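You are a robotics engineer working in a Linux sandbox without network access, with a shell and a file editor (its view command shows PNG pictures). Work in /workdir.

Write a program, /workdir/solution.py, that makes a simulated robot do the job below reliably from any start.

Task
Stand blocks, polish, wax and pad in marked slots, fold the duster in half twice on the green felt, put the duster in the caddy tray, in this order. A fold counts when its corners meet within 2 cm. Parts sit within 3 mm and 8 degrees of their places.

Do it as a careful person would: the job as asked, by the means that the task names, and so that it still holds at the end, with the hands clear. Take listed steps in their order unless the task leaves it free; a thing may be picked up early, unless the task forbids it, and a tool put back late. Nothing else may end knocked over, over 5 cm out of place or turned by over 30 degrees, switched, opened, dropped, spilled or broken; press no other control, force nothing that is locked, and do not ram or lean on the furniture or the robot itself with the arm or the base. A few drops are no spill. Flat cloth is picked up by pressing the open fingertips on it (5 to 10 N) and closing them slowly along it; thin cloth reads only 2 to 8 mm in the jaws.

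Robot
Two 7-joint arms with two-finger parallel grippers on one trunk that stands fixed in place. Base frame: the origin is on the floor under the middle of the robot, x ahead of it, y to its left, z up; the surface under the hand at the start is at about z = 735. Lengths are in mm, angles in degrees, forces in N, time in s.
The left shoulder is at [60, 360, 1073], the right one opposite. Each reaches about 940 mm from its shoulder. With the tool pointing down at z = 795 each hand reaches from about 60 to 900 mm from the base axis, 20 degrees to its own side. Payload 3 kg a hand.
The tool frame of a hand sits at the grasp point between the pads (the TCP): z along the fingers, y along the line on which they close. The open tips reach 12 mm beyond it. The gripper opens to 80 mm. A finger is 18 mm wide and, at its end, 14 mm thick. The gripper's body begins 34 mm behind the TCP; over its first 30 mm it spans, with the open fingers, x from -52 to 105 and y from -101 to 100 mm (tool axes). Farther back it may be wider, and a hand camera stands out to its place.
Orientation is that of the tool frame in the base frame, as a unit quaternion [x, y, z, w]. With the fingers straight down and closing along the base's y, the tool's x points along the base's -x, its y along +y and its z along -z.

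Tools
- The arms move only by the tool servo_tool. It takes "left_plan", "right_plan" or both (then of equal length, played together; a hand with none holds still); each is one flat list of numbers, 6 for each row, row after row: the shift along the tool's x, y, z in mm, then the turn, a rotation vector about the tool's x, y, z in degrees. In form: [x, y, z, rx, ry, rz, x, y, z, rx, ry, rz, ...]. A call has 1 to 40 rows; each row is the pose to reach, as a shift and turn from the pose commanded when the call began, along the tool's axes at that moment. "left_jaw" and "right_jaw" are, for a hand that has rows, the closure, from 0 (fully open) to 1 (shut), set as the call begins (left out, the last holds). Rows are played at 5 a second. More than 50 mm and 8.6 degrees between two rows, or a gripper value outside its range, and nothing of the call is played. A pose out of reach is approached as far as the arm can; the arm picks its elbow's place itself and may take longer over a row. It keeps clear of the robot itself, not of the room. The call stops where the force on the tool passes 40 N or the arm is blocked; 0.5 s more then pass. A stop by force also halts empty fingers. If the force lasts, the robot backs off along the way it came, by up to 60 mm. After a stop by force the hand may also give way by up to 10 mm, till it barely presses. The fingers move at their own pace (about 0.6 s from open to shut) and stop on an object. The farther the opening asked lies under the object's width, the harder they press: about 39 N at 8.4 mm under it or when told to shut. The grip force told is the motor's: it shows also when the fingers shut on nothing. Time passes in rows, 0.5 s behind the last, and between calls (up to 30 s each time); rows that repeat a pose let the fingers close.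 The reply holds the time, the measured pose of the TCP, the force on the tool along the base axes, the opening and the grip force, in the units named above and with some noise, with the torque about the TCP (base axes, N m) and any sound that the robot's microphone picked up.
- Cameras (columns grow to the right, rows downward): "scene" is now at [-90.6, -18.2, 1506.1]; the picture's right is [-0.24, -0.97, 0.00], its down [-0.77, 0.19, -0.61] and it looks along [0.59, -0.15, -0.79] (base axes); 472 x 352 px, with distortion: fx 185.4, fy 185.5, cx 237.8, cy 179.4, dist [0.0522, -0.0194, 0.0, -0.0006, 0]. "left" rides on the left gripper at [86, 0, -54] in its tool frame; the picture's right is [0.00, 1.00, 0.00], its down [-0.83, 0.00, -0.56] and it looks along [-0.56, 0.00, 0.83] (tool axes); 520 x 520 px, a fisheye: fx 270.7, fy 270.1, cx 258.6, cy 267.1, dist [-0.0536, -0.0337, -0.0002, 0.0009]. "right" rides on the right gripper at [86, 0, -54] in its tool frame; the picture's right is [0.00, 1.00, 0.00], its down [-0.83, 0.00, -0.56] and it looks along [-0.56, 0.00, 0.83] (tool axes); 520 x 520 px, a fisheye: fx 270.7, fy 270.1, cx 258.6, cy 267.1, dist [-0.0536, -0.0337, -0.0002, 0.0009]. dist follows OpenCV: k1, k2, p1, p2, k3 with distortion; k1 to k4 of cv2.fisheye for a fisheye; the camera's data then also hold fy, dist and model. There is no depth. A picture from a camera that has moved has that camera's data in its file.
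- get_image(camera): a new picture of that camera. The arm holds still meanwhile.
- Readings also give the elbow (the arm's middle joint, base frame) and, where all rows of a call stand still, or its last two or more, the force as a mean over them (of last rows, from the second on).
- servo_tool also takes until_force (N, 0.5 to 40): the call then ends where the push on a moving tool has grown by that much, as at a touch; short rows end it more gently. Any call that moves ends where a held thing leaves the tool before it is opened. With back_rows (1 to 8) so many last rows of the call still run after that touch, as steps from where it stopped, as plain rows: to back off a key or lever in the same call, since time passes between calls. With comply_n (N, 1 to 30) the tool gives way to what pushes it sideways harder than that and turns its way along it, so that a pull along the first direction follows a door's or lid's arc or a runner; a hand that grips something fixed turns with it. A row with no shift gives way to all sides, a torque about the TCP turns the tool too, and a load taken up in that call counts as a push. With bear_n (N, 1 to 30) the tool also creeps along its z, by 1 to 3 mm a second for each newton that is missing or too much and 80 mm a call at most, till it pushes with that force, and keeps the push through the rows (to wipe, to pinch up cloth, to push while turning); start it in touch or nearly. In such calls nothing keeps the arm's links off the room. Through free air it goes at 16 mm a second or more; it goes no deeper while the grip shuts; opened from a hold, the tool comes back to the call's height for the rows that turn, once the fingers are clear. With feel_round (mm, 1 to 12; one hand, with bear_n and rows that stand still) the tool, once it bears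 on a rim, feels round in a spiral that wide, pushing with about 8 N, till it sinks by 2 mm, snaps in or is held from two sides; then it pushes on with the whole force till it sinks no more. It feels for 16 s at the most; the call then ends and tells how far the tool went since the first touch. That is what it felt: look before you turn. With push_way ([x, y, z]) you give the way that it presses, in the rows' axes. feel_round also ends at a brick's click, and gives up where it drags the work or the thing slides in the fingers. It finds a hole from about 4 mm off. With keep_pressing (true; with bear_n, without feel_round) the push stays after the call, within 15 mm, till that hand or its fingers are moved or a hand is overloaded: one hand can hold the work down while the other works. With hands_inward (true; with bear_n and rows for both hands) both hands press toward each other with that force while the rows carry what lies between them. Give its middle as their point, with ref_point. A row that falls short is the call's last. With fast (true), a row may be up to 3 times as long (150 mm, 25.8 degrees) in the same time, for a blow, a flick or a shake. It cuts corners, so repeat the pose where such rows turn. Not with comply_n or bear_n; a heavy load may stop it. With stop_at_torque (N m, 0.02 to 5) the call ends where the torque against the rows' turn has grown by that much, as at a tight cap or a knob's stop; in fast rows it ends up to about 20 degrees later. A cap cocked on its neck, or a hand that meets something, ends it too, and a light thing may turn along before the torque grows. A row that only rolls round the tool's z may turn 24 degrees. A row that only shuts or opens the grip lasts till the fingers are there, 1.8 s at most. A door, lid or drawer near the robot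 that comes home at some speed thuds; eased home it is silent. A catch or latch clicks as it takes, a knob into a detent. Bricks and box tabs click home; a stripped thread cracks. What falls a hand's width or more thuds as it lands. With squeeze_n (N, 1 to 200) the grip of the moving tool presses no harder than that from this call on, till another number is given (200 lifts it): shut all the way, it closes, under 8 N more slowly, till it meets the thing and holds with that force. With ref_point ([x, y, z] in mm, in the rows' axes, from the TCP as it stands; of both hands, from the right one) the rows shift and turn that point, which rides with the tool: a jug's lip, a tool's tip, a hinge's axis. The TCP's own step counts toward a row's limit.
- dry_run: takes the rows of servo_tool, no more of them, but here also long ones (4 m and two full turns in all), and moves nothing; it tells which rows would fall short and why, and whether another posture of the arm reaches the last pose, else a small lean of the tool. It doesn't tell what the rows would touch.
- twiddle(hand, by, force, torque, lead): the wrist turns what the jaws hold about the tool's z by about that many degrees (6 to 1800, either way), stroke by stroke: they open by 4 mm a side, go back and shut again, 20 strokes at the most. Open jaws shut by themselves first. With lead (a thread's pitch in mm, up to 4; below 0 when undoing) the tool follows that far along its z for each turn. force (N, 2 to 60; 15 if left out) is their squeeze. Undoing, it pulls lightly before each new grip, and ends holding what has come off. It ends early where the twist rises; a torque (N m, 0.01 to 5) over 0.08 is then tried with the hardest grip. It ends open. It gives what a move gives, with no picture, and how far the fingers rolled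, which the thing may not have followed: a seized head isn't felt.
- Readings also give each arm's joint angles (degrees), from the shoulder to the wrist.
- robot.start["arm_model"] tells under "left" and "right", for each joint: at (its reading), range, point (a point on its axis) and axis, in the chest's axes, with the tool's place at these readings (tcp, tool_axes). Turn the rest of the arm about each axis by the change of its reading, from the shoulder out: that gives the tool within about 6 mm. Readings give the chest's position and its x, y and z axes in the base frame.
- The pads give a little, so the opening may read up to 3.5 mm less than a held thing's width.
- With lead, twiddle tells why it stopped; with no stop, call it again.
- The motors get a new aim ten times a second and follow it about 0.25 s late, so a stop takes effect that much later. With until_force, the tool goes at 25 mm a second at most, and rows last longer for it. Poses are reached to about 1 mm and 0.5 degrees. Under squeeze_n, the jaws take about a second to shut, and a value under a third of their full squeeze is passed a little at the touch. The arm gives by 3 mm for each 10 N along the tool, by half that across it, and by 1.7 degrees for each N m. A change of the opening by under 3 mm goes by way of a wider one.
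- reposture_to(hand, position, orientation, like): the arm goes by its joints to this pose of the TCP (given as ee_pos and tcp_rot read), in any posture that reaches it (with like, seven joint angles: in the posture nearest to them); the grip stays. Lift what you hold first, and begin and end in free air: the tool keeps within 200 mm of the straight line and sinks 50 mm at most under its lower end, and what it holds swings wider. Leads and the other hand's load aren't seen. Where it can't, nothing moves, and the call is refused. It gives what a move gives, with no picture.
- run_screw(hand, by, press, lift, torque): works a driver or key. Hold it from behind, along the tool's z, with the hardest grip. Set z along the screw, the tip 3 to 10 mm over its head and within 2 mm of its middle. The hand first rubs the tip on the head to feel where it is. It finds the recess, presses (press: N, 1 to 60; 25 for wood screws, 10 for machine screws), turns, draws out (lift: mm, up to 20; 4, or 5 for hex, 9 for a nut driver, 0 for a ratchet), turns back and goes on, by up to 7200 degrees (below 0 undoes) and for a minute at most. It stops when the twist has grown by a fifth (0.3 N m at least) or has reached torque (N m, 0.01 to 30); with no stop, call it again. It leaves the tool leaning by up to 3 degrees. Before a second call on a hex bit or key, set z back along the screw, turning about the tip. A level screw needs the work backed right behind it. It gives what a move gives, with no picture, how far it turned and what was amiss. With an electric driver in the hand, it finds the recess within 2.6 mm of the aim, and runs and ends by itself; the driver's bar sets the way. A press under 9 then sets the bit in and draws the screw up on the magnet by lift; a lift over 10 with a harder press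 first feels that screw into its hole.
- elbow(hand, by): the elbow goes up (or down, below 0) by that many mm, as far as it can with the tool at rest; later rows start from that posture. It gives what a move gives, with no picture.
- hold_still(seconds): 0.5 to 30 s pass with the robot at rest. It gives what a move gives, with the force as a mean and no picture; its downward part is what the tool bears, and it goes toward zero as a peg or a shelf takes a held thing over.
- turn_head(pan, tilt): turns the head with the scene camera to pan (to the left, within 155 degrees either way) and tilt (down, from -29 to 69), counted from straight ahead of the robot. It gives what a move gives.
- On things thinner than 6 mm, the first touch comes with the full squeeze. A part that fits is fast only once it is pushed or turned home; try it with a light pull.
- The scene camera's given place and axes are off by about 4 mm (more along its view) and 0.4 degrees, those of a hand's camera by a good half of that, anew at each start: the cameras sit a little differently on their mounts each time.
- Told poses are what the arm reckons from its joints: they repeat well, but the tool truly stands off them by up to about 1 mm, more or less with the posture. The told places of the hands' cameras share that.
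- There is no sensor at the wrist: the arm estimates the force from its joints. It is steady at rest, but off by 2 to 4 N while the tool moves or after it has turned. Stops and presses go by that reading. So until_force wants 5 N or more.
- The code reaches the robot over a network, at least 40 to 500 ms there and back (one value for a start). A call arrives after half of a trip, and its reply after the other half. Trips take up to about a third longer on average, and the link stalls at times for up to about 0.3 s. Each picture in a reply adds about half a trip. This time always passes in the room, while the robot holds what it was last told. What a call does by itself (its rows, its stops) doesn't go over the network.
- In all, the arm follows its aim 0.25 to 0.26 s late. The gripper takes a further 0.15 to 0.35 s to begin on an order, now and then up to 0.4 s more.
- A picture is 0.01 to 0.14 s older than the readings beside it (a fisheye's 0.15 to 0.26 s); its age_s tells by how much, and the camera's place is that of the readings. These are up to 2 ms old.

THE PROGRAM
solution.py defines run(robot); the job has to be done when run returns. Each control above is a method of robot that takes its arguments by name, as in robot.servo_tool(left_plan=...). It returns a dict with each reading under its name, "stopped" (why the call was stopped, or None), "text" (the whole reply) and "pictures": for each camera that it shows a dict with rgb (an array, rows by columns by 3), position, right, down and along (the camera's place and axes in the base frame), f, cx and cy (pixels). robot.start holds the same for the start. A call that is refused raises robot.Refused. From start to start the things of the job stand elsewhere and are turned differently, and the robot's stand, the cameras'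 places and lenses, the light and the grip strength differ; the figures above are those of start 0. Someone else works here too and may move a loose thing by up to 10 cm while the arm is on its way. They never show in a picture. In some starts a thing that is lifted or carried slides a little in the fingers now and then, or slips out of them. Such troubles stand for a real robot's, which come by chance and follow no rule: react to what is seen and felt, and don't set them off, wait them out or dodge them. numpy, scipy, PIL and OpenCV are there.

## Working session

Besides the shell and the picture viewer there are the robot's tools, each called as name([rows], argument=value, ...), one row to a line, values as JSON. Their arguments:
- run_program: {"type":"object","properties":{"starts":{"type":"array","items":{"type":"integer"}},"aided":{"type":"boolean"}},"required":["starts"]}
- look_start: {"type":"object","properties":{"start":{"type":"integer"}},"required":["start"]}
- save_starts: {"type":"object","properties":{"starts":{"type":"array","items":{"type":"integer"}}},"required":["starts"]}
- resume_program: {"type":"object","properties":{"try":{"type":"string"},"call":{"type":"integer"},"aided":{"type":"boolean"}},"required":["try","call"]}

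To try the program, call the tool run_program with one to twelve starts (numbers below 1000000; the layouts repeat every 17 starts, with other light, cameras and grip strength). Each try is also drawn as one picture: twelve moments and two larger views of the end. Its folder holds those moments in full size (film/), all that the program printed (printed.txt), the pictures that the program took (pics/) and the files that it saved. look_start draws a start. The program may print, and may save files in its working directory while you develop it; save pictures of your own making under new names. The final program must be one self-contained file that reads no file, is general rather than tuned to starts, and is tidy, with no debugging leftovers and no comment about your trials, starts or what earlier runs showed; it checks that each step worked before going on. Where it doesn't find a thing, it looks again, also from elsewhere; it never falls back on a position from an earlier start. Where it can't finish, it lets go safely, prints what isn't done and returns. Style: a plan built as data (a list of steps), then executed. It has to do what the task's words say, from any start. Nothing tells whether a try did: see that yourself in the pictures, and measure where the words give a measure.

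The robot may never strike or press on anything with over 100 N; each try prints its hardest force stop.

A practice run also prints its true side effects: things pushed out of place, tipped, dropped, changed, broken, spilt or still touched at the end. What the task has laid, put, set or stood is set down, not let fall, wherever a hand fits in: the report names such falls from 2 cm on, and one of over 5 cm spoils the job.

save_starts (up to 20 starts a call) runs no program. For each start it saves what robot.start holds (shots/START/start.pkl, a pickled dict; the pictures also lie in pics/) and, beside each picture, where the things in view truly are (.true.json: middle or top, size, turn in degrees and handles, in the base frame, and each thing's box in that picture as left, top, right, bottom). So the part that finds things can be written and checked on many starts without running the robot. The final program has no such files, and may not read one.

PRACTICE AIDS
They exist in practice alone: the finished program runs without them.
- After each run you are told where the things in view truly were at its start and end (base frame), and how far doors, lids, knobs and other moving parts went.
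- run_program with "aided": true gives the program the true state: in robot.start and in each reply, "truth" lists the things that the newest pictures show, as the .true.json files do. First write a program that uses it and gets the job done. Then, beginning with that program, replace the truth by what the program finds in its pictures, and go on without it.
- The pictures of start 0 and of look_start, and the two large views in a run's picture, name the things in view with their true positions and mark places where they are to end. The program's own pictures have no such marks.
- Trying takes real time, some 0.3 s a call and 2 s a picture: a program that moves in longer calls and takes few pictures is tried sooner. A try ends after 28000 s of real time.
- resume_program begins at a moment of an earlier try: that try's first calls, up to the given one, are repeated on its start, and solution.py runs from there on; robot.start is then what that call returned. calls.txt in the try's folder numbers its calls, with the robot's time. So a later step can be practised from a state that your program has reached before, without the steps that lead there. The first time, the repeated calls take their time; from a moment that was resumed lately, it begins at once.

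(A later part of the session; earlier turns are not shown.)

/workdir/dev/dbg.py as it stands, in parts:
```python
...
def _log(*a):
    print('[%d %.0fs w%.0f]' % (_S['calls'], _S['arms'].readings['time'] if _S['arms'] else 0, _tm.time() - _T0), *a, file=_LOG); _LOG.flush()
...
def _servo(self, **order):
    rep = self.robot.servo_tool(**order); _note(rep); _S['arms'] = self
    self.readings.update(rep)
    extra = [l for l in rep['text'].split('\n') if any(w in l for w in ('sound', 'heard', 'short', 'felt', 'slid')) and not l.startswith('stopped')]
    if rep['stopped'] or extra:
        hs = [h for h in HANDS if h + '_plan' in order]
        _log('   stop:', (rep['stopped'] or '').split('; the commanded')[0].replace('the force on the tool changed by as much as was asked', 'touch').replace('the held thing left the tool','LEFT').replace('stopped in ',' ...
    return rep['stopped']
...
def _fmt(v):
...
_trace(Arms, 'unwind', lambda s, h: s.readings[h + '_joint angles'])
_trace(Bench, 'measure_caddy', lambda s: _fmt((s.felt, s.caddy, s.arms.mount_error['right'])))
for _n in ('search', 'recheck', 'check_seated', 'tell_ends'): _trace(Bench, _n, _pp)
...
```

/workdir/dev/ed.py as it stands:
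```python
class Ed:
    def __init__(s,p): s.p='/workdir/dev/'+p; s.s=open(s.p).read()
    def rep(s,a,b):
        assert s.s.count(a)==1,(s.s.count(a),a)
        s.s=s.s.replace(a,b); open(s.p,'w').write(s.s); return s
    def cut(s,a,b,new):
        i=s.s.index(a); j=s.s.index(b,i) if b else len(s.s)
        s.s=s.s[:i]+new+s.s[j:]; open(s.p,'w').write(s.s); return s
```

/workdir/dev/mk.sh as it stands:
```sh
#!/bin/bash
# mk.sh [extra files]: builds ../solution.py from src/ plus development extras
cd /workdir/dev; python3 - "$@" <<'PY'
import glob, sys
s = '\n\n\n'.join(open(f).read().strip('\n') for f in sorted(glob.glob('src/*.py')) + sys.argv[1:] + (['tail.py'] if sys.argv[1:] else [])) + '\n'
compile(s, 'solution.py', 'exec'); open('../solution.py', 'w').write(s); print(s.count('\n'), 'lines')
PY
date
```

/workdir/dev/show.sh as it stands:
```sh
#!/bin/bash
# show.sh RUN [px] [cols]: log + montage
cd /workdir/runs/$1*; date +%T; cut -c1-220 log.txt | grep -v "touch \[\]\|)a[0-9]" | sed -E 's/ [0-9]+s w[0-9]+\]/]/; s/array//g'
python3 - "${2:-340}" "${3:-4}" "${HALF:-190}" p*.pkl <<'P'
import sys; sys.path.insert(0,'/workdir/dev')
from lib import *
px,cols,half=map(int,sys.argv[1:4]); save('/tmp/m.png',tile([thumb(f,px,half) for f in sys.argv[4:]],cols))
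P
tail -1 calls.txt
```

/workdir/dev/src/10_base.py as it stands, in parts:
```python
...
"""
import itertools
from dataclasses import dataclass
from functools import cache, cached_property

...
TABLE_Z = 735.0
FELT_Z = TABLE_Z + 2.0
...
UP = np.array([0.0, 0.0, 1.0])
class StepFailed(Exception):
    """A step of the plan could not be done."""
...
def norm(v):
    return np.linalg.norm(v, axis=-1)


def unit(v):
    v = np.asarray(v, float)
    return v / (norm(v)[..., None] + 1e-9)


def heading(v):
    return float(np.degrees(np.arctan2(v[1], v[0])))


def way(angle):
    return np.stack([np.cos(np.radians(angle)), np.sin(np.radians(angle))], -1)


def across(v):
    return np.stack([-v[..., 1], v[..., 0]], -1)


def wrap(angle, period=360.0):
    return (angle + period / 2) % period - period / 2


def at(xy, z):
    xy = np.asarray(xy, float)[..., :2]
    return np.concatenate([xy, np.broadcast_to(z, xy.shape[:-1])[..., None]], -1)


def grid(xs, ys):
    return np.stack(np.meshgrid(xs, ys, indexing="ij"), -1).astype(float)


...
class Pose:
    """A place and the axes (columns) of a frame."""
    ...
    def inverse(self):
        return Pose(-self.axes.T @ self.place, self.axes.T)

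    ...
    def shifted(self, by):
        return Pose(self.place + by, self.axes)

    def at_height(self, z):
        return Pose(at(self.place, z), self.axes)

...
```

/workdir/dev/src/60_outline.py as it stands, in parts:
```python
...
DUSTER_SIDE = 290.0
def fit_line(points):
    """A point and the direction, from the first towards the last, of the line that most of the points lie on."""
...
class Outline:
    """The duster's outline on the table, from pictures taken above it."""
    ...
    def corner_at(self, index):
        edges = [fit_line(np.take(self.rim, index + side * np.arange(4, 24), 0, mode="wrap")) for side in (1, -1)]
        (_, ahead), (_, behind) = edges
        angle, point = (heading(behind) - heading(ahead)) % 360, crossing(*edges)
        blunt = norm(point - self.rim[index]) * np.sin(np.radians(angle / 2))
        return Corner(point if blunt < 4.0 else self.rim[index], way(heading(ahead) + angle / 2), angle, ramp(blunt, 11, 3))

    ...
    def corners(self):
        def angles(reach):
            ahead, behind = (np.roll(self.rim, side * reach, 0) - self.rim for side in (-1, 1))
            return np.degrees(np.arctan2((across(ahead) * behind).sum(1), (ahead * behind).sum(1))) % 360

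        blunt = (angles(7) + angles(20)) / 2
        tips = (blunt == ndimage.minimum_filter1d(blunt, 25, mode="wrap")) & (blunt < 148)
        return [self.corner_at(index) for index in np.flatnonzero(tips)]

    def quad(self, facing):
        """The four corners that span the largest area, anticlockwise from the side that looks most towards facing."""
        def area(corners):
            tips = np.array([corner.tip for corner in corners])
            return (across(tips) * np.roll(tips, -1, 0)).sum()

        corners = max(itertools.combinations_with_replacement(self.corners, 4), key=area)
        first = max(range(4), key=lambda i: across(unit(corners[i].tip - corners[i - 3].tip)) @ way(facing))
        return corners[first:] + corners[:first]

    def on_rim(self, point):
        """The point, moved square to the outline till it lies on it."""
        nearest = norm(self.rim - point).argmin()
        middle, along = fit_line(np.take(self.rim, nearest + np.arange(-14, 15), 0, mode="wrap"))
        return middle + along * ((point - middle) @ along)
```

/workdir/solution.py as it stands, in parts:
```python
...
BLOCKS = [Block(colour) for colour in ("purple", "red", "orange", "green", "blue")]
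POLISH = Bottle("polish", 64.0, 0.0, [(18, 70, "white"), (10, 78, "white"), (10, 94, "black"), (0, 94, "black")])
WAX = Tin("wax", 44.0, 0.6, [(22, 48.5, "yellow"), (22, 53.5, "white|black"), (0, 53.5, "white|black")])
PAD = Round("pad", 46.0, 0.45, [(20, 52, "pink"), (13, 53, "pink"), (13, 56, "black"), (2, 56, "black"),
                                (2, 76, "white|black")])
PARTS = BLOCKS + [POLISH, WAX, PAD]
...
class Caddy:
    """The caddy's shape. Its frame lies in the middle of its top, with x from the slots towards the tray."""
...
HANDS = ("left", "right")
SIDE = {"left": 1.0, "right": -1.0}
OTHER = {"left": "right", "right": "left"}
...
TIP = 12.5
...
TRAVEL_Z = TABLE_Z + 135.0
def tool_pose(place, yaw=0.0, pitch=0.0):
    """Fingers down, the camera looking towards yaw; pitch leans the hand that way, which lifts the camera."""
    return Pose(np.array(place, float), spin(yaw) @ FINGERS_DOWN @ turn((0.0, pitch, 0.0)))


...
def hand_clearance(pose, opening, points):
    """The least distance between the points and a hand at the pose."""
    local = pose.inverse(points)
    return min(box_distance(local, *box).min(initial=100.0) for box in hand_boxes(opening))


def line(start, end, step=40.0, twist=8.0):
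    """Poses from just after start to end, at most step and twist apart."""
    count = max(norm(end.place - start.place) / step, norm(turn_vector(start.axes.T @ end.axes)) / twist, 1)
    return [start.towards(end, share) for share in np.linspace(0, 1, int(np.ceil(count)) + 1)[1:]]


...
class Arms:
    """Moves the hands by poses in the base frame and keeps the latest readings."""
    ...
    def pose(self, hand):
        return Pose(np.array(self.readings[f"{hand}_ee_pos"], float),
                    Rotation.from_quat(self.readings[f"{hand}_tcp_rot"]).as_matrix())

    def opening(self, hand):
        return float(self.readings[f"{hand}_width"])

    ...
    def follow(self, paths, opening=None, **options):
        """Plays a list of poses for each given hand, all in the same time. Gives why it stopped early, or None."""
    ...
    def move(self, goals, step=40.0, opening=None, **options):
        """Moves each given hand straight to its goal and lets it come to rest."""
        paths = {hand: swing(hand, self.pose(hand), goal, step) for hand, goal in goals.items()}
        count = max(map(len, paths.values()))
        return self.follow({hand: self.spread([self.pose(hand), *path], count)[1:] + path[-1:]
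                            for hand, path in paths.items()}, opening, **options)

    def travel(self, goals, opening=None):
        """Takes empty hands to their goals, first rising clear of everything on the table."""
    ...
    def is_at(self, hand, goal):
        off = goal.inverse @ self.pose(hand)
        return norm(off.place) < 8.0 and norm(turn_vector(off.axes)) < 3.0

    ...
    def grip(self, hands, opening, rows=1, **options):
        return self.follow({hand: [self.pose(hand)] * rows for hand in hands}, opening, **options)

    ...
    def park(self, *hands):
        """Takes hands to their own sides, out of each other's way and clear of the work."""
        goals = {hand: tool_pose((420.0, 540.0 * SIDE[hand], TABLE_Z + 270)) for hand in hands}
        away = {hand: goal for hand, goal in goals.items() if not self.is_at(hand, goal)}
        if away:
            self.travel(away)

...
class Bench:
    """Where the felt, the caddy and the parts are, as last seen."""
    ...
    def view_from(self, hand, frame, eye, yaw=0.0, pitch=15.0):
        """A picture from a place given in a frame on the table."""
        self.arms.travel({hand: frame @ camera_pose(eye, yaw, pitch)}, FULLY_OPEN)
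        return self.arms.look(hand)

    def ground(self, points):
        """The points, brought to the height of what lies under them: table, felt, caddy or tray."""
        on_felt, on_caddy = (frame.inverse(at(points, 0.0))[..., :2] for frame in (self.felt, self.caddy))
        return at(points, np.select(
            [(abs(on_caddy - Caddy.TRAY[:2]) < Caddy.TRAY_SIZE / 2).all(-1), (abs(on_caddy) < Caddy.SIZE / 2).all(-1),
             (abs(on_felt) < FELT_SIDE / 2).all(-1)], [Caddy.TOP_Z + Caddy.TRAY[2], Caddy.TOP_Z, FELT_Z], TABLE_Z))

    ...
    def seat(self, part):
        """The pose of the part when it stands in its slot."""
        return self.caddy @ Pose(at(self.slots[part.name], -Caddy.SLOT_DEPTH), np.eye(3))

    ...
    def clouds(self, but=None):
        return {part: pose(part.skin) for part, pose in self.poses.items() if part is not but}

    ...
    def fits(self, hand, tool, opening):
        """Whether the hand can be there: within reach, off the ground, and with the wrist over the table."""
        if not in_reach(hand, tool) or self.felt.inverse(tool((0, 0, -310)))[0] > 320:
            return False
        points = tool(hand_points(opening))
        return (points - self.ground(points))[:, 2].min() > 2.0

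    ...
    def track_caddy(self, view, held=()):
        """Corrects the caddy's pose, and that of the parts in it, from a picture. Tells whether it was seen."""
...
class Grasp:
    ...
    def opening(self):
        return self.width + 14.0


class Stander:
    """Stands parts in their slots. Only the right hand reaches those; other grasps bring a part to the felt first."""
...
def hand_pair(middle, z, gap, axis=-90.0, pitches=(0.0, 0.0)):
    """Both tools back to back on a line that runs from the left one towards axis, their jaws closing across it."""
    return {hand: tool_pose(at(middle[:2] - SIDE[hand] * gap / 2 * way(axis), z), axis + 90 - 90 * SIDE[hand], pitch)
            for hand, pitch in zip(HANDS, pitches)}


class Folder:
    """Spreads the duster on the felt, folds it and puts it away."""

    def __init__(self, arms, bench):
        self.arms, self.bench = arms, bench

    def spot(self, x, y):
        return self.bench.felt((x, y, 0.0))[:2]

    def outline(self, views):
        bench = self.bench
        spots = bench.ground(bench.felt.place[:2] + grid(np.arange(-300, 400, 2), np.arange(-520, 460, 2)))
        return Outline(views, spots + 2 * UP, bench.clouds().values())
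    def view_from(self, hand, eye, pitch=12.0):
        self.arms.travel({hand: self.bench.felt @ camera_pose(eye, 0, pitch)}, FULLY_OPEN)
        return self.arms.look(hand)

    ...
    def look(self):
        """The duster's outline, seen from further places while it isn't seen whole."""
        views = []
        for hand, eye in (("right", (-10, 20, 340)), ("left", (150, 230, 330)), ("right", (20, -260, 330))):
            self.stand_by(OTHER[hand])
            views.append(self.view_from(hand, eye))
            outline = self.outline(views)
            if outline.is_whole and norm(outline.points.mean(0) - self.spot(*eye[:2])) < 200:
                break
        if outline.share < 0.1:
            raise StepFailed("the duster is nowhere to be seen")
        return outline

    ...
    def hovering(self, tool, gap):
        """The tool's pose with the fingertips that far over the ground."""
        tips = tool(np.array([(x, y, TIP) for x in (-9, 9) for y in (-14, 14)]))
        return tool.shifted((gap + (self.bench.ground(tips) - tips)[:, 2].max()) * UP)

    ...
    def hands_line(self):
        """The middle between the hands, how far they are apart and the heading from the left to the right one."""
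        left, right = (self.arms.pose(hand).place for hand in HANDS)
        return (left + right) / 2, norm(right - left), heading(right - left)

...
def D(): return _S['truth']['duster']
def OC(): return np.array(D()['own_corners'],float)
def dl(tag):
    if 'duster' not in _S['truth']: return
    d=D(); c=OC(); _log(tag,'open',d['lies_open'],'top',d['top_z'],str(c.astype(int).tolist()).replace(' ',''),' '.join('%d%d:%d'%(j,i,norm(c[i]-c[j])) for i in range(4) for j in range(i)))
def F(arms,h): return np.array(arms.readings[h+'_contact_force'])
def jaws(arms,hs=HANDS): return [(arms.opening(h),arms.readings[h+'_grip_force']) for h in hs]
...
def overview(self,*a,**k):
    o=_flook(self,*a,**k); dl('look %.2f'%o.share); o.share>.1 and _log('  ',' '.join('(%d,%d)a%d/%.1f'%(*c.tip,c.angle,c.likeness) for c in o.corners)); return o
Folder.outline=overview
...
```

View /tmp/m.png

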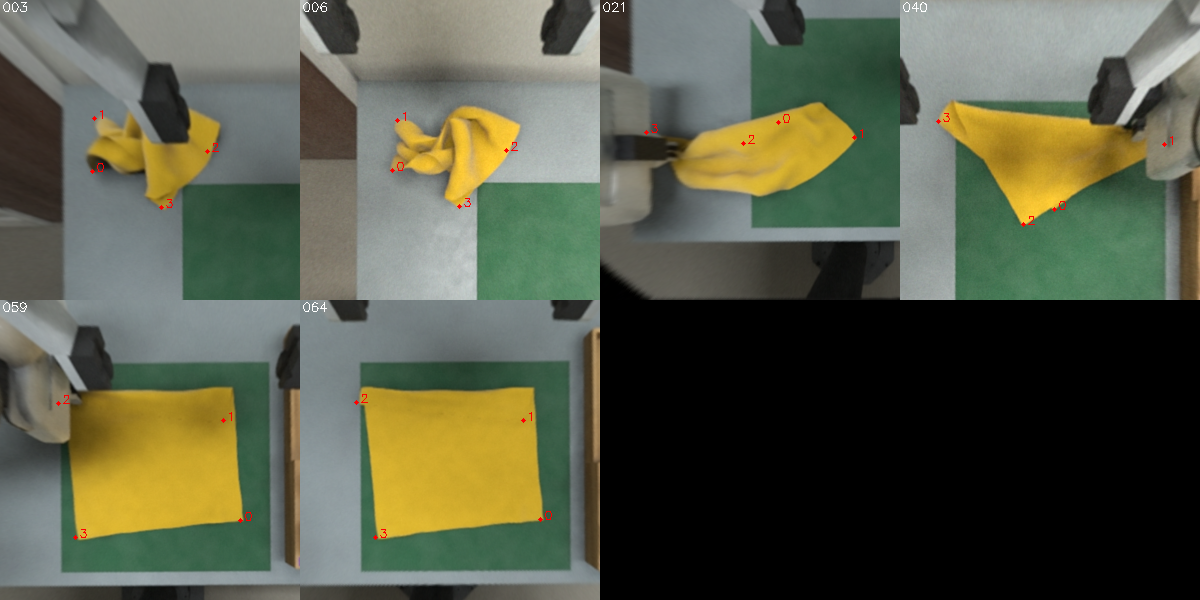

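```bash
cd /workdir/dev; python3 - <<'P'
from ed import Ed
e=Ed('src/60_outline.py')
e.cut("    def quad(self",None,'''    def quad(self, facing):
        """The four corners that span the largest area, anticlockwise from the side that looks most towards facing."""
        def area(corners):
            tips = np.array([corner.tip for corner in corners])
            return (across(tips) * np.roll(tips, -1, 0)).sum()

        corners = max(itertools.combinations_with_replacement(self.corners, 4), key=area)
        first = max(range(4), key=lambda i: across(unit(corners[i].tip - corners[i - 3].tip)) @ way(facing))
        return corners[first:] + corners[:first]

    def on_rim(self, point):
        """The point, moved square to the outline till it lies on it."""
        nearest = norm(self.rim - point).argmin()
        middle, along = fit_line(np.take(self.rim, nearest + np.arange(-14, 15), 0, mode="wrap"))
        return middle + along * ((point - middle) @ along)

    def is_straight(self, start, end):
        return abs(self.depth(np.linspace(start, end, 30))).max() < 13.0

    @cached_property
    def near_edge(self):
        """The left and the right corner of the side that faces the robot, if that is a whole edge of the cloth."""
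        left, right = self.quad(180)[:2]
        edge = right.tip - left.tip
        whole = (min(left.likeness, right.likeness) > 0.6 and abs(norm(edge) - DUSTER_SIDE) < 22
                 and abs(wrap(heading(edge) + 90)) < 50 and self.is_straight(left.tip, right.tip))
        return (left, right) if whole else None

    def rung(self, distance):
        """The points of the left and the right side that lie so far from the corners of the near edge."""
        ends = []
        for corner, onward in zip(self.near_edge, (-1, 1)):
            side = np.roll(self.rim, -norm(self.rim - corner.tip).argmin(), 0)[::onward]
            point = side[(norm(side - corner.tip) > distance).argmax()]
            ends.append(corner.tip + unit(point - corner.tip) * distance)
        return np.array(ends)

    @property
    def is_flat(self):
        """Whether the cloth lies open, but for a narrow hem at its far edge."""
        return bool(self.near_edge) and self.share > 0.76 and all(
            abs(norm(np.subtract(*self.rung(distance))) - DUSTER_SIDE) < 11 for distance in (75, 145, 190, 232))

    def is_rectangle(self, facing, width, depth):
        """Whether it has four straight sides with lengths within these ranges: across facing, and along it."""
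        tips = [corner.tip for corner in self.quad(facing)]
        return all(self.is_straight(tips[i], tips[i - 3]) and low < norm(tips[i] - tips[i - 3]) < high
                   for i, (low, high) in enumerate((width, depth, width, depth)))
''')
e.rep('''        return [self.corner_at(index) for index in np.flatnonzero(tips)]''','''        return [self.corner_at(index) for index in np.flatnonzero(tips | (blunt == blunt.min()))]''')
P
cat > src/62_cloth_hands.py <<'E'
# ---------------------------------------------------------------- holding cloth

def hand_pair(middle, z, gap, axis=-90.0, pitch=0.0):
    """Both tools back to back on a line that runs from the left one towards axis, their jaws closing across it."""
    return {hand: tool_pose(at(middle[:2] - SIDE[hand] * gap / 2 * way(axis), z), axis + 90 - 90 * SIDE[hand], pitch)
            for hand in HANDS}


class ClothHands:
    """Takes hold of cloth, moves it and lets it go. Tools are given as a pose for each hand that takes part."""
    OPENING = 44.0

    def __init__(self, arms, bench):
        self.arms, self.bench = arms, bench

    def holds(self, hand):
        return 1.1 < self.arms.opening(hand) < 16.0

    def holders(self):
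        return [hand for hand in HANDS if self.holds(hand)]

    def span(self):
        """The middle between the hands, how far they are apart and the heading from the left to the right one."""
        left, right = (self.arms.pose(hand).place for hand in HANDS)
        return (left + right) / 2, norm((right - left)[:2]), heading(right - left)

    def hovering(self, tool, gap):
        """The tool's pose with the fingertips that far over the ground."""
        tips = tool(at(grid((-9, 9), (-36, 0, 36)), TIP))
        return tool.shifted((gap + (self.bench.ground(tips) - tips)[..., 2].max()) * UP)

    def has_room(self, hand, tool):
        tool, parts = self.hovering(tool, 4.0), np.vstack([*self.bench.clouds().values()])
        return self.bench.fits(hand, tool, self.OPENING) and hand_clearance(tool, self.OPENING, parts) > 12.0

    def reach(self, tools, gap):
        """Brings open hands over their places, each from its own side, and down to gap. Tells if they got there."""
        arms = self.arms
        apart = np.subtract(*(tools.get(hand, arms.pose(hand)).place[:2] for hand in HANDS))
        aside = at(unit(apart), 0.0) * max(270.0 - norm(apart), 0.0) / len(tools)
        above = {hand: tool.at_height(TRAVEL_Z) for hand, tool in tools.items()}
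        if not arms.travel({hand: tool.shifted(SIDE[hand] * aside) for hand, tool in above.items()}, self.OPENING):
            return False
        arms.follow({hand: line(arms.pose(hand), above[hand]) + line(above[hand], self.hovering(tool, gap + 24), 25.0)
                     + [self.hovering(tool, gap + extra) for extra in (12, 4, 0, 0)]
                     for hand, tool in tools.items()}, squeeze_n=200)
        return all(arms.is_at(hand, self.hovering(tool, gap)) for hand, tool in tools.items())

    def shut(self, hands):
        self.arms.grip(hands, 5.0)
        self.arms.grip(hands, 0.0, 4)
        return all(map(self.holds, hands))

    def pinch(self, tools):
        """Presses the open fingertips on flat cloth and closes them bit by bit. Tells whether all hands hold it."""
        arms = self.arms
        if not self.reach(tools, 6.0):
            return False
        for press, widths in ((6.0, (36, 29, 22)), (8.0, (36, 29, 22, 15)), (9.0, (36, 29, 22, 15, 8))):
            arms.grip(tools, None, 4, bear_n=press)
            for width in widths:
                arms.grip(tools, width, bear_n=press)
            arms.move({hand: arms.pose(hand).shifted(5.0 * UP) for hand in tools})
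            if self.shut(tools):
                return True
            tools = {hand: self.hovering(tool, 8.0) for hand, tool in tools.items() if not self.holds(hand)}
            arms.move(tools)
            arms.grip(tools, self.OPENING)
        return False

    def clamp(self, hand, tool, gap):
        """Shuts the jaws on a ridge of the cloth without pressing on it. Tells whether they hold it."""
        return self.reach({hand: tool}, gap) and self.shut([hand])

    def carry(self, tools, step=15.0):
        """Moves hands that hold the cloth. Tells whether they all got there with it."""
        for _ in range(4):
            stopped = self.arms.move(tools, step)
            if not stopped or not all(map(self.holds, tools)):
                break
        return not stopped and all(map(self.holds, tools))

    def tauten(self):
        """Draws the hands apart till the cloth pulls on them, and eases off. Gives how far apart they are then."""
        middle, _, axis = self.span()
        self.arms.move(hand_pair(middle, middle[2], 1.22 * DUSTER_SIDE, axis), 2.5, until_force=5.0)
        gap = self.span()[1] - 5.0
        self.arms.move(hand_pair(middle, middle[2], gap, axis))
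        return gap

    def lay(self, tools_at, drop):
        """Lays cloth that hangs down by drop, drawing it along. tools_at(distance, z) gives the poses that far on."""
        return all(self.carry(tools_at(distance, FELT_Z + height), step)
                   for distance, height, step in ((0, drop + 12, 15), (70, drop - 37, 10), (drop + 35, 19, 12)))

    def release(self, hands, onward=(0.0, 0.0)):
        """Opens the jaws and lifts them out with a stroke onward, which tips over what they held."""
        arms = self.arms
        arms.grip(hands, max(20.0, *map(arms.opening, hands)), 3)
        aside = {hand: arms.pose(hand).shifted(at(onward, 19.0)) for hand in hands}
        arms.follow({hand: line(arms.pose(hand), tool, 8.0) + line(tool, tool.at_height(max(tool.place[2], TRAVEL_Z)), 25.0)
                     for hand, tool in aside.items()})
E
cat > src/65_duster.py <<'E'
# ---------------------------------------------------------------- folding the duster

class Folder:
    """Spreads the duster on the felt, folds it and puts it away.

    For a fold, both hands lift the cloth by its middle line, so that the halves hang level, and lay it down again.
    """
    HALF = DUSTER_SIDE / 2
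    FIRST_FOLD, SECOND_FOLD = 55.0, -35.0  # where each fold is laid to face, so that the arms have room for the next step

    def __init__(self, arms, bench):
        self.arms, self.bench, self.hands = arms, bench, ClothHands(arms, bench)
        self.misses = []

    def spot(self, x, y):
        return self.bench.felt((x, y, 0.0))[:2]

    def stand_by(self, hand):
        self.arms.travel({hand: tool_pose((420, 470 * SIDE[hand] - 80, TABLE_Z + 250))})

    def outline(self, views):
        bench = self.bench
        spots = bench.ground(bench.felt.place[:2] + grid(np.arange(-300, 400, 2), np.arange(-520, 460, 2)))
        return Outline(views, spots + 2 * UP, bench.clouds().values())

    def look(self):
        """The duster's outline as a free hand sees it, from further places while it isn't seen whole."""
        bench, views = self.bench, []
        for holder in self.hands.holders():
            outline = self.outline([bench.view_from(OTHER[holder], bench.felt, (-70, 25 - 70 * SIDE[holder], 330))])
            if outline.share > 0.1:
                return outline
            self.hands.release([holder])
        for hand, eye in (("right", (-10, 20, 340)), ("left", (150, 230, 330)), ("right", (20, -260, 330))):
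            self.stand_by(OTHER[hand])
            views.append(bench.view_from(hand, bench.felt, eye, pitch=12.0))
            outline = self.outline(views)
            if outline.is_whole and norm(outline.points.mean(0) - self.spot(*eye[:2])) < 200:
                break
        if outline.share < 0.05:
            raise StepFailed("the duster is nowhere to be seen")
        return outline

    def spread(self):
        """Lays the duster out flat: hung up and laid down, it trails a corner, which the other hand takes next."""
        hands, trail, span = self.hands, way(180), None
        for _ in range(14):
            outline, held = self.look(), hands.holders()
            if outline.near_edge and held:
                hands.release(held, (30, 0))
                continue
            if outline.is_flat:
                return
            tools = self.edge_pinch(outline) or self.corner_pinch(outline, held, trail, span)
            if not tools or not hands.pinch(tools):
                self.misses += [tool.place[:2] for tool in tools.values()]
                hands.release(list(tools) or HANDS)
            elif len(hands.holders()) == 2 and self.stretch_out():
                hands.release(held or HANDS, (30, 0))
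                trail, span = way(180), 0.9 * DUSTER_SIDE
            else:
                trail, span = self.draw_out(), 1.3 * DUSTER_SIDE
        raise StepFailed("the duster would not lie flat")

    def edge_pinch(self, outline):
        """Tools that take both corners of the near edge, if there is one and they can."""
        if outline.near_edge:
            left, right = (corner.inside(40.0) for corner in outline.near_edge)
            tools = hand_pair((left + right) / 2, 0.0, norm(right - left), heading(right - left))
            if all(self.hands.has_room(*pair) and not self.missed(pair[1]) for pair in tools.items()):
                return tools
        return {}

    def missed(self, tool):
        return sum(norm(tool.place[:2] - miss) < 8.0 for miss in self.misses)

    def corner_pinch(self, outline, held, trail, span):
        """The tool for the likeliest of the cloth's own corners: one that lies towards trail, span from the held one."""
        rated = []
        for hand, corner, depth in itertools.product(set(HANDS) - set(held), outline.corners, (40.0, 52.0, 30.0)):
            place, merit = corner.inside(depth), corner.likeness - abs(depth - 40.0) / 50
            if held:
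                to_holder = self.arms.pose(held[0]).place[:2] - place
                yaws = [heading(to_holder)] if norm(to_holder) > 165 and to_holder[1] * SIDE[hand] < -40 else []
                merit += (corner.tip @ trail - abs(norm(to_holder) + depth - span)) / 50
            else:
                yaws = [wrap(heading(corner.inward) + twist, 180) for twist in (0, 90)]
                merit += SIDE[hand] / 2 - corner.tip[0] / 150
            rated += [(merit - self.missed(tool), {hand: tool}) for tool in (tool_pose(at(place, 0.0), yaw) for yaw in yaws)
                      if self.hands.has_room(hand, tool)]
        return max(rated, key=lambda pair: pair[0], default=(0, {}))[1]

    def stretch_out(self):
        """Lifts the cloth taut between both hands and lays it down on the felt. Tells whether both still hold it."""
        hands = self.hands
        middle, gap, axis = hands.span()
        if not (hands.carry(hand_pair(middle, FELT_Z + 150, gap, axis))
                and hands.carry(hand_pair(self.spot(-150, 25), FELT_Z + 310, gap), 20.0)):
            return False
        gap = hands.tauten()
        return hands.lay(lambda distance, z: hand_pair(self.spot(distance - 150, 25), z, gap), 270.0)

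    def draw_out(self):
        """Hangs up the cloth by the hand that holds it, if any, and lays it out long. Gives the way that it trails."""
        arms, hands = self.arms, self.hands
        hand = (hands.holders() or HANDS)[0]
        start, towards = {"left": ((-90, -70), 90.0), "right": ((-150, 150), -43.0)}[hand]
        hands.release([OTHER[hand]])
        self.back_off(OTHER[hand])

        def tools_at(distance, z):
            return {hand: tool_pose(at(self.spot(*start) + distance * way(towards), z), towards + 180)}

        lifted = arms.pose(hand).at_height(max(arms.pose(hand).place[2], FELT_Z + 260))
        if not (hands.holds(hand) and hands.carry({hand: lifted}, 20.0)
                and hands.carry(tools_at(0, FELT_Z + 410), 25.0) and hands.lay(tools_at, 375.0)):
            hands.release([hand])
        return -way(towards)

    def back_off(self, hand):
        """Takes an empty hand straight away from the other one, then to its own side."""
        _, gap, axis = self.hands.span()
        if gap < 260:
            self.arms.move({hand: self.arms.pose(hand).shifted(at(way(axis), 0.0) * SIDE[hand] * (gap - 260))})
        self.stand_by(hand)

    def set_down(self):
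        """Lays the cloth down if a hand holds it, and lets go."""
        if any(self.arms.pose(hand).place[2] > FELT_Z + 32 for hand in self.hands.holders()):
            self.draw_out()
        self.hands.release(HANDS)
        self.back_off("left")

    def hang_and_lay(self, gap, facing, pitch=0.0):
        """Lifts the cloth by the line between the hands and lays it down doubled. Tells whether they kept hold."""
        hands = self.hands

        def tools_at(distance, z):
            return hand_pair(self.spot(0, 15) + (distance - 105) * way(facing), z, gap, facing - 90, pitch)

        middle, _, axis = hands.span()
        if not (hands.carry(hand_pair(middle, FELT_Z + 120, gap, axis, pitch))
                and hands.carry(tools_at(0, FELT_Z + 185)) and hands.lay(tools_at, self.HALF)):
            return False
        hands.release(HANDS, 35 * way(facing))
        self.back_off("left")
        return True

    def fold_once(self):
        outline = self.look()
        if not outline.is_flat:
            raise StepFailed("the duster no longer lies flat")
        left, right = map(outline.on_rim, outline.rung(self.HALF))
        gap = norm(right - left) - 17.0
        tools = hand_pair((left + right) / 2, 0.0, gap, heading(right - left))
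        if not (self.hands.pinch(tools) and self.hang_and_lay(gap + 4.0, self.FIRST_FOLD)):
            raise StepFailed("the hands did not keep hold of the duster")
        if not self.look().is_rectangle(self.FIRST_FOLD, (275, 310), (135, 156)):
            raise StepFailed("the corners of the first fold do not meet")

    def fold_twice(self):
        """Drawn along by the middle of its fold, the cloth rises in a ridge of both layers, for the other hand to take."""
        hands, outline = self.hands, self.look()
        tips = np.array([corner.tip for corner in outline.quad(self.FIRST_FOLD)])
        outward = -across(unit(tips[1] + tips[2] - tips[0] - tips[3]))
        fold, gap, pitch = outline.on_rim(tips.mean(0) + outward * self.HALF / 2), 122.0, -12.0

        def tool(hand, drawn):
            return hand_pair(fold + outward * (drawn - 11.0 - gap / 2), FELT_Z + 27, gap, heading(-outward), pitch)[hand]

        self.stand_by("right")
        if not (hands.pinch({"left": tool("left", 0)})
                and all(hands.carry({"left": tool("left", drawn)}, 8.0) for drawn in (0, 36))
                and hands.clamp("right", tool("right", 36), 8.0)
                and self.hang_and_lay(gap + 2.0, self.SECOND_FOLD, pitch)):
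            raise StepFailed("the hands did not keep hold of the duster")
        if not self.is_quartered(self.look()):
            raise StepFailed("the corners of the second fold do not meet")

    def is_quartered(self, outline):
        return outline.is_rectangle(self.SECOND_FOLD, (125, 162), (125, 162))

    def look_into_tray(self):
        self.stand_by("left")
        view = self.bench.view_from("right", self.bench.caddy, (10, 0, 260), pitch=10.0)
        self.bench.track_caddy(view)
        return self.outline([view])

    def put_away(self):
        """Takes the duster by its raised fold and draws it, low, over the rim into the tray."""
        hands = self.hands
        self.look_into_tray()
        outline, tray = self.look(), self.bench.caddy @ Pose(Caddy.TRAY, np.eye(3))
        first, second = (corner.tip for corner in outline.quad(self.SECOND_FOLD)[:2])
        fold, yaw = outline.on_rim((first + second) / 2), heading(second - first)

        def tool(beyond, z=0.0):
            return tool_pose(at(fold + beyond * way(yaw - 90), z), yaw)

        if hands.reach({"right": tool(0)}, 6.0):
            for beyond, width, gap in ((-8.5, 22, 6), (-11.5, 14, 7), (-14.5, 5, 8)):
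                self.arms.move({"right": hands.hovering(tool(beyond), gap)}, 10.0, width)
        route = [tool(10, FELT_Z + 48), *(tray @ tool_pose((0, y, z)) for y, z in ((170, 59), (60, 59), (-10, 44), (-65, 21)))]
        if hands.shut(["right"]) and all(hands.carry({"right": pose}, 14.0) for pose in route):
            hands.release(["right"], -20 * tray.axes[:2, 1])
        else:
            self.set_down()
        outline = self.look_into_tray()
        inside = (abs(tray.inverse(at(outline.points, 0.0))[:, :2]) < Caddy.TRAY_SIZE / 2).all()
        if not (outline.share > 0.2 and inside and self.is_quartered(outline)):
            raise StepFailed("the duster does not lie folded in the tray")
E
cat > src/90_plan.py <<'E'
# ---------------------------------------------------------------- the plan

@dataclass
class Step:
    name: str
    action: Callable[[], None]  # checks its own result and raises StepFailed where that is amiss
    back: int = 0               # how many steps before it have to be done again after it has failed


def build_plan(bench, stander, folder):
    return [
        Step("find the felt and the caddy", bench.find_furniture),
        Step("stand the sanding blocks in their slots", partial(stander.stand, BLOCKS)),
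        *(Step(f"stand the {part.name} in its slot", partial(stander.stand, [part])) for part in (POLISH, WAX, PAD)),
        Step("spread the duster on the felt", folder.spread),
        Step("fold the duster in half", folder.fold_once, back=1),
        Step("fold the duster in half again", folder.fold_twice, back=2),
        Step("put the duster in the tray", folder.put_away, back=3),
    ]


def execute(plan, recover, retries=6):
    """Does the steps in their order, going back after a failure. Gives the steps that are left undone."""
    index = 0
    while index < len(plan) and retries >= 0:
        step = plan[index]
        try:
            step.action()
            print(f"Done: {step.name}.")
            index += 1
        except StepFailed as failure:
            print(f"Failed to {step.name}: {failure}.")
            recover()
            index, retries = index - step.back, retries - 1
    return plan[index:]


def run(robot):
    arms = Arms(robot)
    bench = Bench(arms)
    folder = Folder(arms, bench)
    for step in execute(build_plan(bench, Stander(arms, bench), folder), folder.set_down):
        print(f"Not done: {step.name}.")
    arms.park(*HANDS)
E
python3 - <<'P'
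from ed import Ed
e=Ed('src/10_base.py')
e.rep("import itertools\nfrom dataclasses","import itertools\nfrom collections.abc import Callable\nfrom dataclasses").rep("cache, cached_property","cache, cached_property, partial")
P
cat > x_c.py <<'E'
# cloth tracing and experiment helpers
def D(): return _S['truth']['duster']
def OC(): return np.array(D()['own_corners'],float)
def dl(tag):
    if 'duster' not in _S['truth']: return _log(tag)
    d=D(); c=OC(); _log(tag,'open',d['lies_open'],'top',d['top_z'],str(c.astype(int).tolist()).replace(' ',''),' '.join('%d%d:%d'%(j,i,norm(c[i]-c[j])) for i in range(4) for j in range(i)))
def F(arms,h): return np.array(arms.readings[h+'_contact_force'])
def jaws(arms,hs=HANDS): return [(arms.opening(h),arms.readings[h+'_grip_force']) for h in hs]
def setup(robot,felt=(514,-106),err=(3.552, 0.589, -1.928, -0.099, 0.0, 0.281)):
    arms=Arms(robot); b=Bench(arms); _S['arms']=arms
    b.felt=Pose(at(felt,FELT_Z),np.eye(3)); b.caddy=Pose(at(np.add(felt,(28,-330)),Caddy.TOP_Z),np.eye(3))
    b.slots=dict(zip([p.name for p in PARTS],Caddy.SLOTS+[h for h,_ in Caddy.HOLES])); b.poses={p:b.seat(p) for p in PARTS}
    arms.mount_error["right"]=np.array(err)
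    return arms,b,Folder(arms,b)
_flook=Folder.outline
def overview(self,*a,**k):
    o=_flook(self,*a,**k); dl('look %.2f'%o.share)
    if o.share>.1:
        t=np.array([c.tip for c in o.quad(180)])
        _log('  ',' '.join('(%d,%d)a%d/%.1f'%(*c.tip,c.angle,c.likeness) for c in o.corners),'sides',norm(t-np.roll(t,-1,0)).round(),'edge' if o.near_edge else '','FLAT' if o.is_flat else '')
    return o
Folder.outline=overview
def _t2(cls,name,after):
    f=getattr(cls,name)
    def g(self,*a,**k):
        r=f(self,*a,**k); _log(name,_fmt(r),after(self,*a)); return r
    setattr(cls,name,g)
_t2(ClothHands,'shut',lambda s,t,*a:(jaws(s.arms,t),[s.arms.pose(h).place.round() for h in t]))
_t2(ClothHands,'tauten',lambda s,*a:jaws(s.arms))
_t2(ClothHands,'lay',lambda s,*a:jaws(s.arms))
_t2(Bench,'measure_caddy',lambda s:('ERR',s.felt.place[:2].round().tolist(),s.arms.mount_error['right'].round(3).tolist()))
_print=print
def print(*a,**k):
    if k: return _print(*a,**k)
    _log('>>',*a)
    if not str(a[0]).startswith('Done'): _print(*a)
def _see(f,t):
    if _S.get('see'): f.arms.look(_S['see']); dl(t); _log('    ',jaws(f.arms),[float(f.arms.pose(h).place[2]) for h in HANDS])
E
cat > x_e.py <<'E'
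def run(robot):
    arms,b,f=setup(robot,(564,-56),[0.214,-0.537,3.932,-0.137,-0.116,0.238])
    execute(build_plan(b,Stander(arms,b),f)[5:],f.set_down,0); arms.park(*HANDS)
E
./mk.sh dbg.py x_c.py x_e.py; python3 -m pyflakes ../solution.py 2>&1 | head
```

```text
2052 lines
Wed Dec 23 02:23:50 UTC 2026
python3.13: No module named pyflakes
```

resume_program(try="010_start16", call=228, aided=true)

```text
start 16: the program ran to its end; ended at 992 s after 305 calls; force stops 0; side effects: none; picture: runs/054_start16/film.png
truly, at the start (base frame, mm): purple sanding block middle [543.0, 188.0, 765.0], turned -133.0 degrees; red sanding block middle [478.0, 225.0, 765.0], turned 26.0 degrees; orange sanding block middle [540.0, 264.0, 765.0], turned 124.0 degrees; green sanding block middle [402.0, 210.0, 765.0], turned 124.0 degrees; blue sanding block middle [736.0, 34.0, 767.0], turned -165.0 degrees; polish bottle middle [397.0, 295.0, 782.0], turned 162.0 degrees; wax tin middle [606.0, 271.0, 762.0], turned -95.0 degrees; buffing pad middle [468.0, 30.0, 775.0], turned -79.0 degrees; duster middle [809.0, 203.0, 751.0], its own corners [[741.0, 285.0, 736.0], [826.0, 294.0, 739.0], [827.0, 120.0, 736.0], [710.0, 168.0, 737.0]], 27% lying open; green felt top [564.0, -56.0, 737.0], turned 90.0 degrees; caddy tray top [676.0, -386.0, 741.0], turned -90.0 degrees; finishing caddy middle [592.0, -386.0, 752.0], turned -90.0 degrees
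truly, at the end (base frame, mm): purple sanding block middle [442.0, -292.0, 773.0], turned -90.0 degrees; red sanding block middle [441.0, -339.0, 773.0], turned -90.0 degrees; orange sanding block middle [441.0, -385.0, 773.0], turned 90.0 degrees; green sanding block middle [442.0, -433.0, 773.0], turned 90.0 degrees; blue sanding block middle [443.0, -480.0, 773.0], turned -90.0 degrees; polish bottle middle [520.0, -308.0, 790.0], turned 162.0 degrees; wax tin middle [521.0, -387.0, 770.0], turned -109.0 degrees; buffing pad middle [521.0, -464.0, 781.0], turned -80.0 degrees; duster middle [660.0, -20.0, 745.0], its own corners [[495.0, 45.0, 742.0], [703.0, 122.0, 740.0], [637.0, -126.0, 738.0], [660.0, -57.0, 750.0]], 47% lying open; green felt top [564.0, -56.0, 737.0], turned 90.0 degrees; caddy tray top [676.0, -386.0, 741.0], turned -90.0 degrees; finishing caddy middle [592.0, -386.0, 752.0], turned -90.0 degrees; blue work t-shirt middle [529.0, -798.0, 785.0], its own corners (two of the hem, then the upper outer ends) [[486.0, -897.0, 741.0], [505.0, -865.0, 740.0], [569.0, -895.0, 769.0], [555.0, -895.0, 743.0]], the middle of its top edge [551.0, -740.0, 818.0], 12% lying open; washing basket middle [535.0, -795.0, 777.0], turned -180.0 degrees
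The right arm keeps its posture: it found no way there; nothing moved
Failed to spread the duster on the felt: the duster would not lie flat.
```

```bash
cd /workdir/dev; HALF=240 ./show.sh 054 240 5
```

```text
02:57:19
[3] look 0.12 open 0.27 top 796.0 [[741,285,736],[826,294,739],[827,120,736],[710,168,737]] 01:85 02:186 12:174 03:121 13:171 23:126
[6] look 0.24 open 0.27 top 796.0 [[741,285,736],[826,294,739],[827,120,736],[710,168,737]] 01:85 02:186 12:174 03:121 13:171 23:126
[15] shut True ([(7.8, 10.9)], [([799., 247., 755.])])
[23] lay True [(3.5, 25.0), (79.6, 0.1)]
[25] look 0.21 open 0.24 top 773.0 [[460,337,740],[515,262,739],[475,63,738],[440,102,740]] 01:93 02:274 12:202 03:235 13:176 23:52
[34] shut True ([(2.3, 25.3)], [([468.,  98., 754.])])
[38] tauten 205.21 [(3.5, 24.8), (2.3, 25.3)]
[41] lay True [(3.5, 24.9), (2.3, 24.9)]
[46] look 0.62 open 0.63 top 773.0 [[700,161,736],[809,63,736],[729,-160,757],[516,-12,738]] 01:146 02:322 12:237 03:252 13:302 23:260
[55] shut False ([(0.0, 18.7)], [([554.,  -6., 757.])])
[65] shut False ([(0.0, 19.4)], [([553.,  -5., 753.])])
[76] shut True ([(2.0, 24.7)], [([552.,  -6., 752.])])
[80] tauten 219.30 [(2.0, 25.0), (2.3, 24.5)]
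[83] lay True [(2.0, 25.1), (2.3, 24.8)]
[87] look 0.68 open 0.67 top 772.0 [[483,118,743],[524,-130,738],[736,-163,740],[699,101,739]] 01:251 02:378 12:214 03:216 13:289 23:266
[96] shut False ([(0.0, 19.7)], [([537., -96., 753.])])
[106] shut True ([(1.6, 25.3)], [([536., -96., 753.])])
[110] tauten 320.90 [(2.0, 24.6), (1.6, 25.0)]
[113] lay True [(2.0, 24.6), (1.6, 25.1)]
[117] look 0.37 open 0.39 top 762.0 [[555,-42,750],[686,-178,737],[558,-21,747],[693,112,740]] 01:189 02:21 12:202 03:207 13:290 23:189
[125]    stop: row 1 (left hand): LEFT [] [598. -34. 755.] 5.1/1N
[126] shut True ([(2.7, 25.6)], [([598., -34., 755.])])
[130] tauten 209.00 [(2.7, 25.0), (1.6, 25.0)]
[133] lay True [(2.7, 24.9), (1.6, 24.8)]
[137] look 0.31 open 0.33 top 775.0 [[710,98,741],[673,-100,741],[715,115,747],[550,78,738]] 01:201 02:18 12:219 03:161 13:216 23:169
[146] shut True ([(9.8, 19.5)], [([712., -93., 754.])])
[150] tauten 177.60 [(2.7, 24.7), (3.5, 3.8)]
[153] lay True [(2.7, 25.0), (3.5, 3.4)]
[157] look 0.32 open 0.32 top 784.0 [[699,81,746],[708,-173,753],[706,93,747],[551,33,738]] 01:254 02:13 12:266 03:155 13:259 23:166
[166] shut True ([(1.6, 24.9)], [([563.,  24., 755.])])
[170] tauten 258.60 [(1.6, 25.1), (3.5, 3.0)]
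[173] lay True [(1.6, 25.2), (3.5, 2.5)]
[177] look 0.21 open 0.24 top 775.0 [[678,-13,738],[715,-176,765],[665,2,741],[706,121,738]] 01:169 02:20 12:186 03:136 13:298 23:125
[186] shut True ([(2.7, 25.2)], [([ 752., -149.,  752.])])
[190] tauten 300.60 [(1.6, 25.0), (2.7, 25.5)]
[193] lay True [(1.6, 24.9), (2.7, 25.2)]
[197] look 0.29 open 0.32 top 774.0 [[622,-29,738],[688,-195,759],[686,-5,738],[706,102,738]] 01:179 02:68 12:191 03:155 13:298 23:108
[206] shut True ([(2.0, 25.0)], [([640., -29., 755.])])
[210] tauten 189.90 [(2.0, 24.8), (2.7, 24.9)]
[213] lay True [(2.0, 24.8), (2.7, 25.1)]
[216]    stop:  ['right hand out of reach, approached as far as the arm can: row 8 (row 8: the arm would meet the other arm; short by 19.0 mm and 8.0 degrees)'] [ 651. -113.  936.] 79.6/0N
[218] unwind (right) -> None [-3.0, -22.6, 2.9, 149.5, 1.6, 52.9, -1.4]
[220] look 0.55 open 0.54 top 778.0 [[677,83,749],[739,-142,777],[574,-69,738],[509,65,738]] 01:235 02:183 12:184 03:169 13:311 23:148
[229] shut True ([(2.0, 24.9)], [([ 592., -107.,  755.])])
[233] tauten 266.70 [(2.0, 25.0), (2.0, 24.8)]
[236] lay True [(2.0, 25.0), (2.0, 25.1)]
[240] look 0.39 open 0.44 top 762.0 [[671,93,746],[579,-7,738],[653,-232,739],[603,-47,738]] 01:136 02:325 12:236 03:155 13:46 23:191
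[249] shut False ([(0.0, 19.3)], [([598., -19., 755.])])
[259] shut True ([(2.0, 25.3)], [([598., -18., 752.])])
[263] tauten 203.00 [(2.0, 24.8), (2.0, 24.8)]
[266] lay True [(2.0, 24.9), (2.0, 25.5)]
[270] look 0.46 open 0.47 top 765.0 [[495,45,741],[710,124,744],[637,-126,738],[660,-57,750]] 01:229 02:222 12:260 03:194 13:187 23:73
[271]    stop:  ['right hand out of reach, approached as far as the arm can: row 1 (row 1: the arm would meet the other arm; short by 20.0 mm and 2.0 degrees)'] [552. -89. 980.] 44.1/0N
[273] unwind (right) -> None [-2.5, -22.5, 2.7, 149.4, 1.0, 53.0, -0.6]
[275]    stop:  ['right hand out of reach, approached as far as the arm can: row 1 (row 1: the arm would meet the other arm; short by 7.0 mm and 0.0 degrees)'] [485.  18. 871.] 44.1/0N
[278]    stop:  ['right hand out of reach, approached as far as the arm can: row 1 (row 1: the arm would meet the other arm; short by 41.0 mm and 5.0 degrees)'] [486.  17. 892.] 80.0/0N
[279]    stop:  ['right hand out of reach, approached as far as the arm can: row 1 (row 1: the arm would meet the other arm; short by 38.0 mm and 0.0 degrees)'] [486.  17. 892.] 80.0/0N
[279] >> The right arm keeps its posture: it found no way there; nothing moved
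[280] unwind (right) -> None [19.3, 19.7, 22.3, 122.9, -11.6, 39.6, 36.7]
[281]    stop:  ['right hand out of reach, approached as far as the arm can: row 1 (row 1: the arm would meet the other arm; short by 43.0 mm and 5.0 degrees)'] [486.  17. 892.] 80.0/0N
[282]    stop:  ['right hand out of reach, approached as far as the arm can: row 1 (row 1: the arm would meet the other arm; short by 38.0 mm and 0.0 degrees)'] [486.  17. 892.] 80.0/0N
[283] unwind (right) -> None [-9.0, -22.8, 8.7, 149.4, 4.5, 53.0, -3.8]
[284] look 0.48 open 0.47 top 765.0 [[495,45,741],[710,124,744],[637,-126,738],[660,-57,750]] 01:229 02:222 12:260 03:194 13:187 23:73
[286]    stop:  ['right hand out of reach, approached as far as the arm can: row 2 (row 2: the arm would meet the other arm; short by 20.0 mm and 0.0 degrees)'] [499.   6. 869.] 44.1/0N
[288]    stop:  ['right hand out of reach, approached as far as the arm can: row 1 (row 1: the arm would meet the other arm; short by 4.0 mm and 0.0 degrees)'] [499.   6. 871.] 44.1/0N
[289]    stop:  ['right hand out of reach, approached as far as the arm can: row 1 (row 1: the arm would meet the other arm; short by 43.0 mm and 6.0 degrees)'] [499.   6. 871.] 80.0/0N
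[290]    stop:  ['right hand out of reach, approached as far as the arm can: row 1 (row 1: the arm would meet the other arm; short by 33.0 mm and 0.0 degrees)'] [499.   6. 871.] 80.0/0N
[291] unwind (right) -> None [-2.2, -22.2, 2.2, 149.2, 1.1, 53.3, -1.0]
[293] look 0.46 open 0.47 top 765.0 [[495,45,741],[710,123,743],[637,-126,738],[660,-57,750]] 01:228 02:222 12:259 03:194 13:186 23:73
[294]    stop:  ['right hand out of reach, approached as far as the arm can: row 1 (row 1: the arm would meet the other arm; short by 17.0 mm and 2.0 degrees)'] [552. -90. 980.] 44.1/0N
[296] unwind (right) -> None [-4.0, -22.5, 4.1, 149.2, 1.8, 53.4, -1.2]
[298]    stop:  ['right hand out of reach, approached as far as the arm can: row 1 (row 1: the arm would meet the other arm; short by 6.0 mm and 0.0 degrees)'] [486.  18. 870.] 44.1/0N
[300] >> Failed to spread the duster on the felt: the duster would not lie flat.
532 991.7 s servo_tool
```

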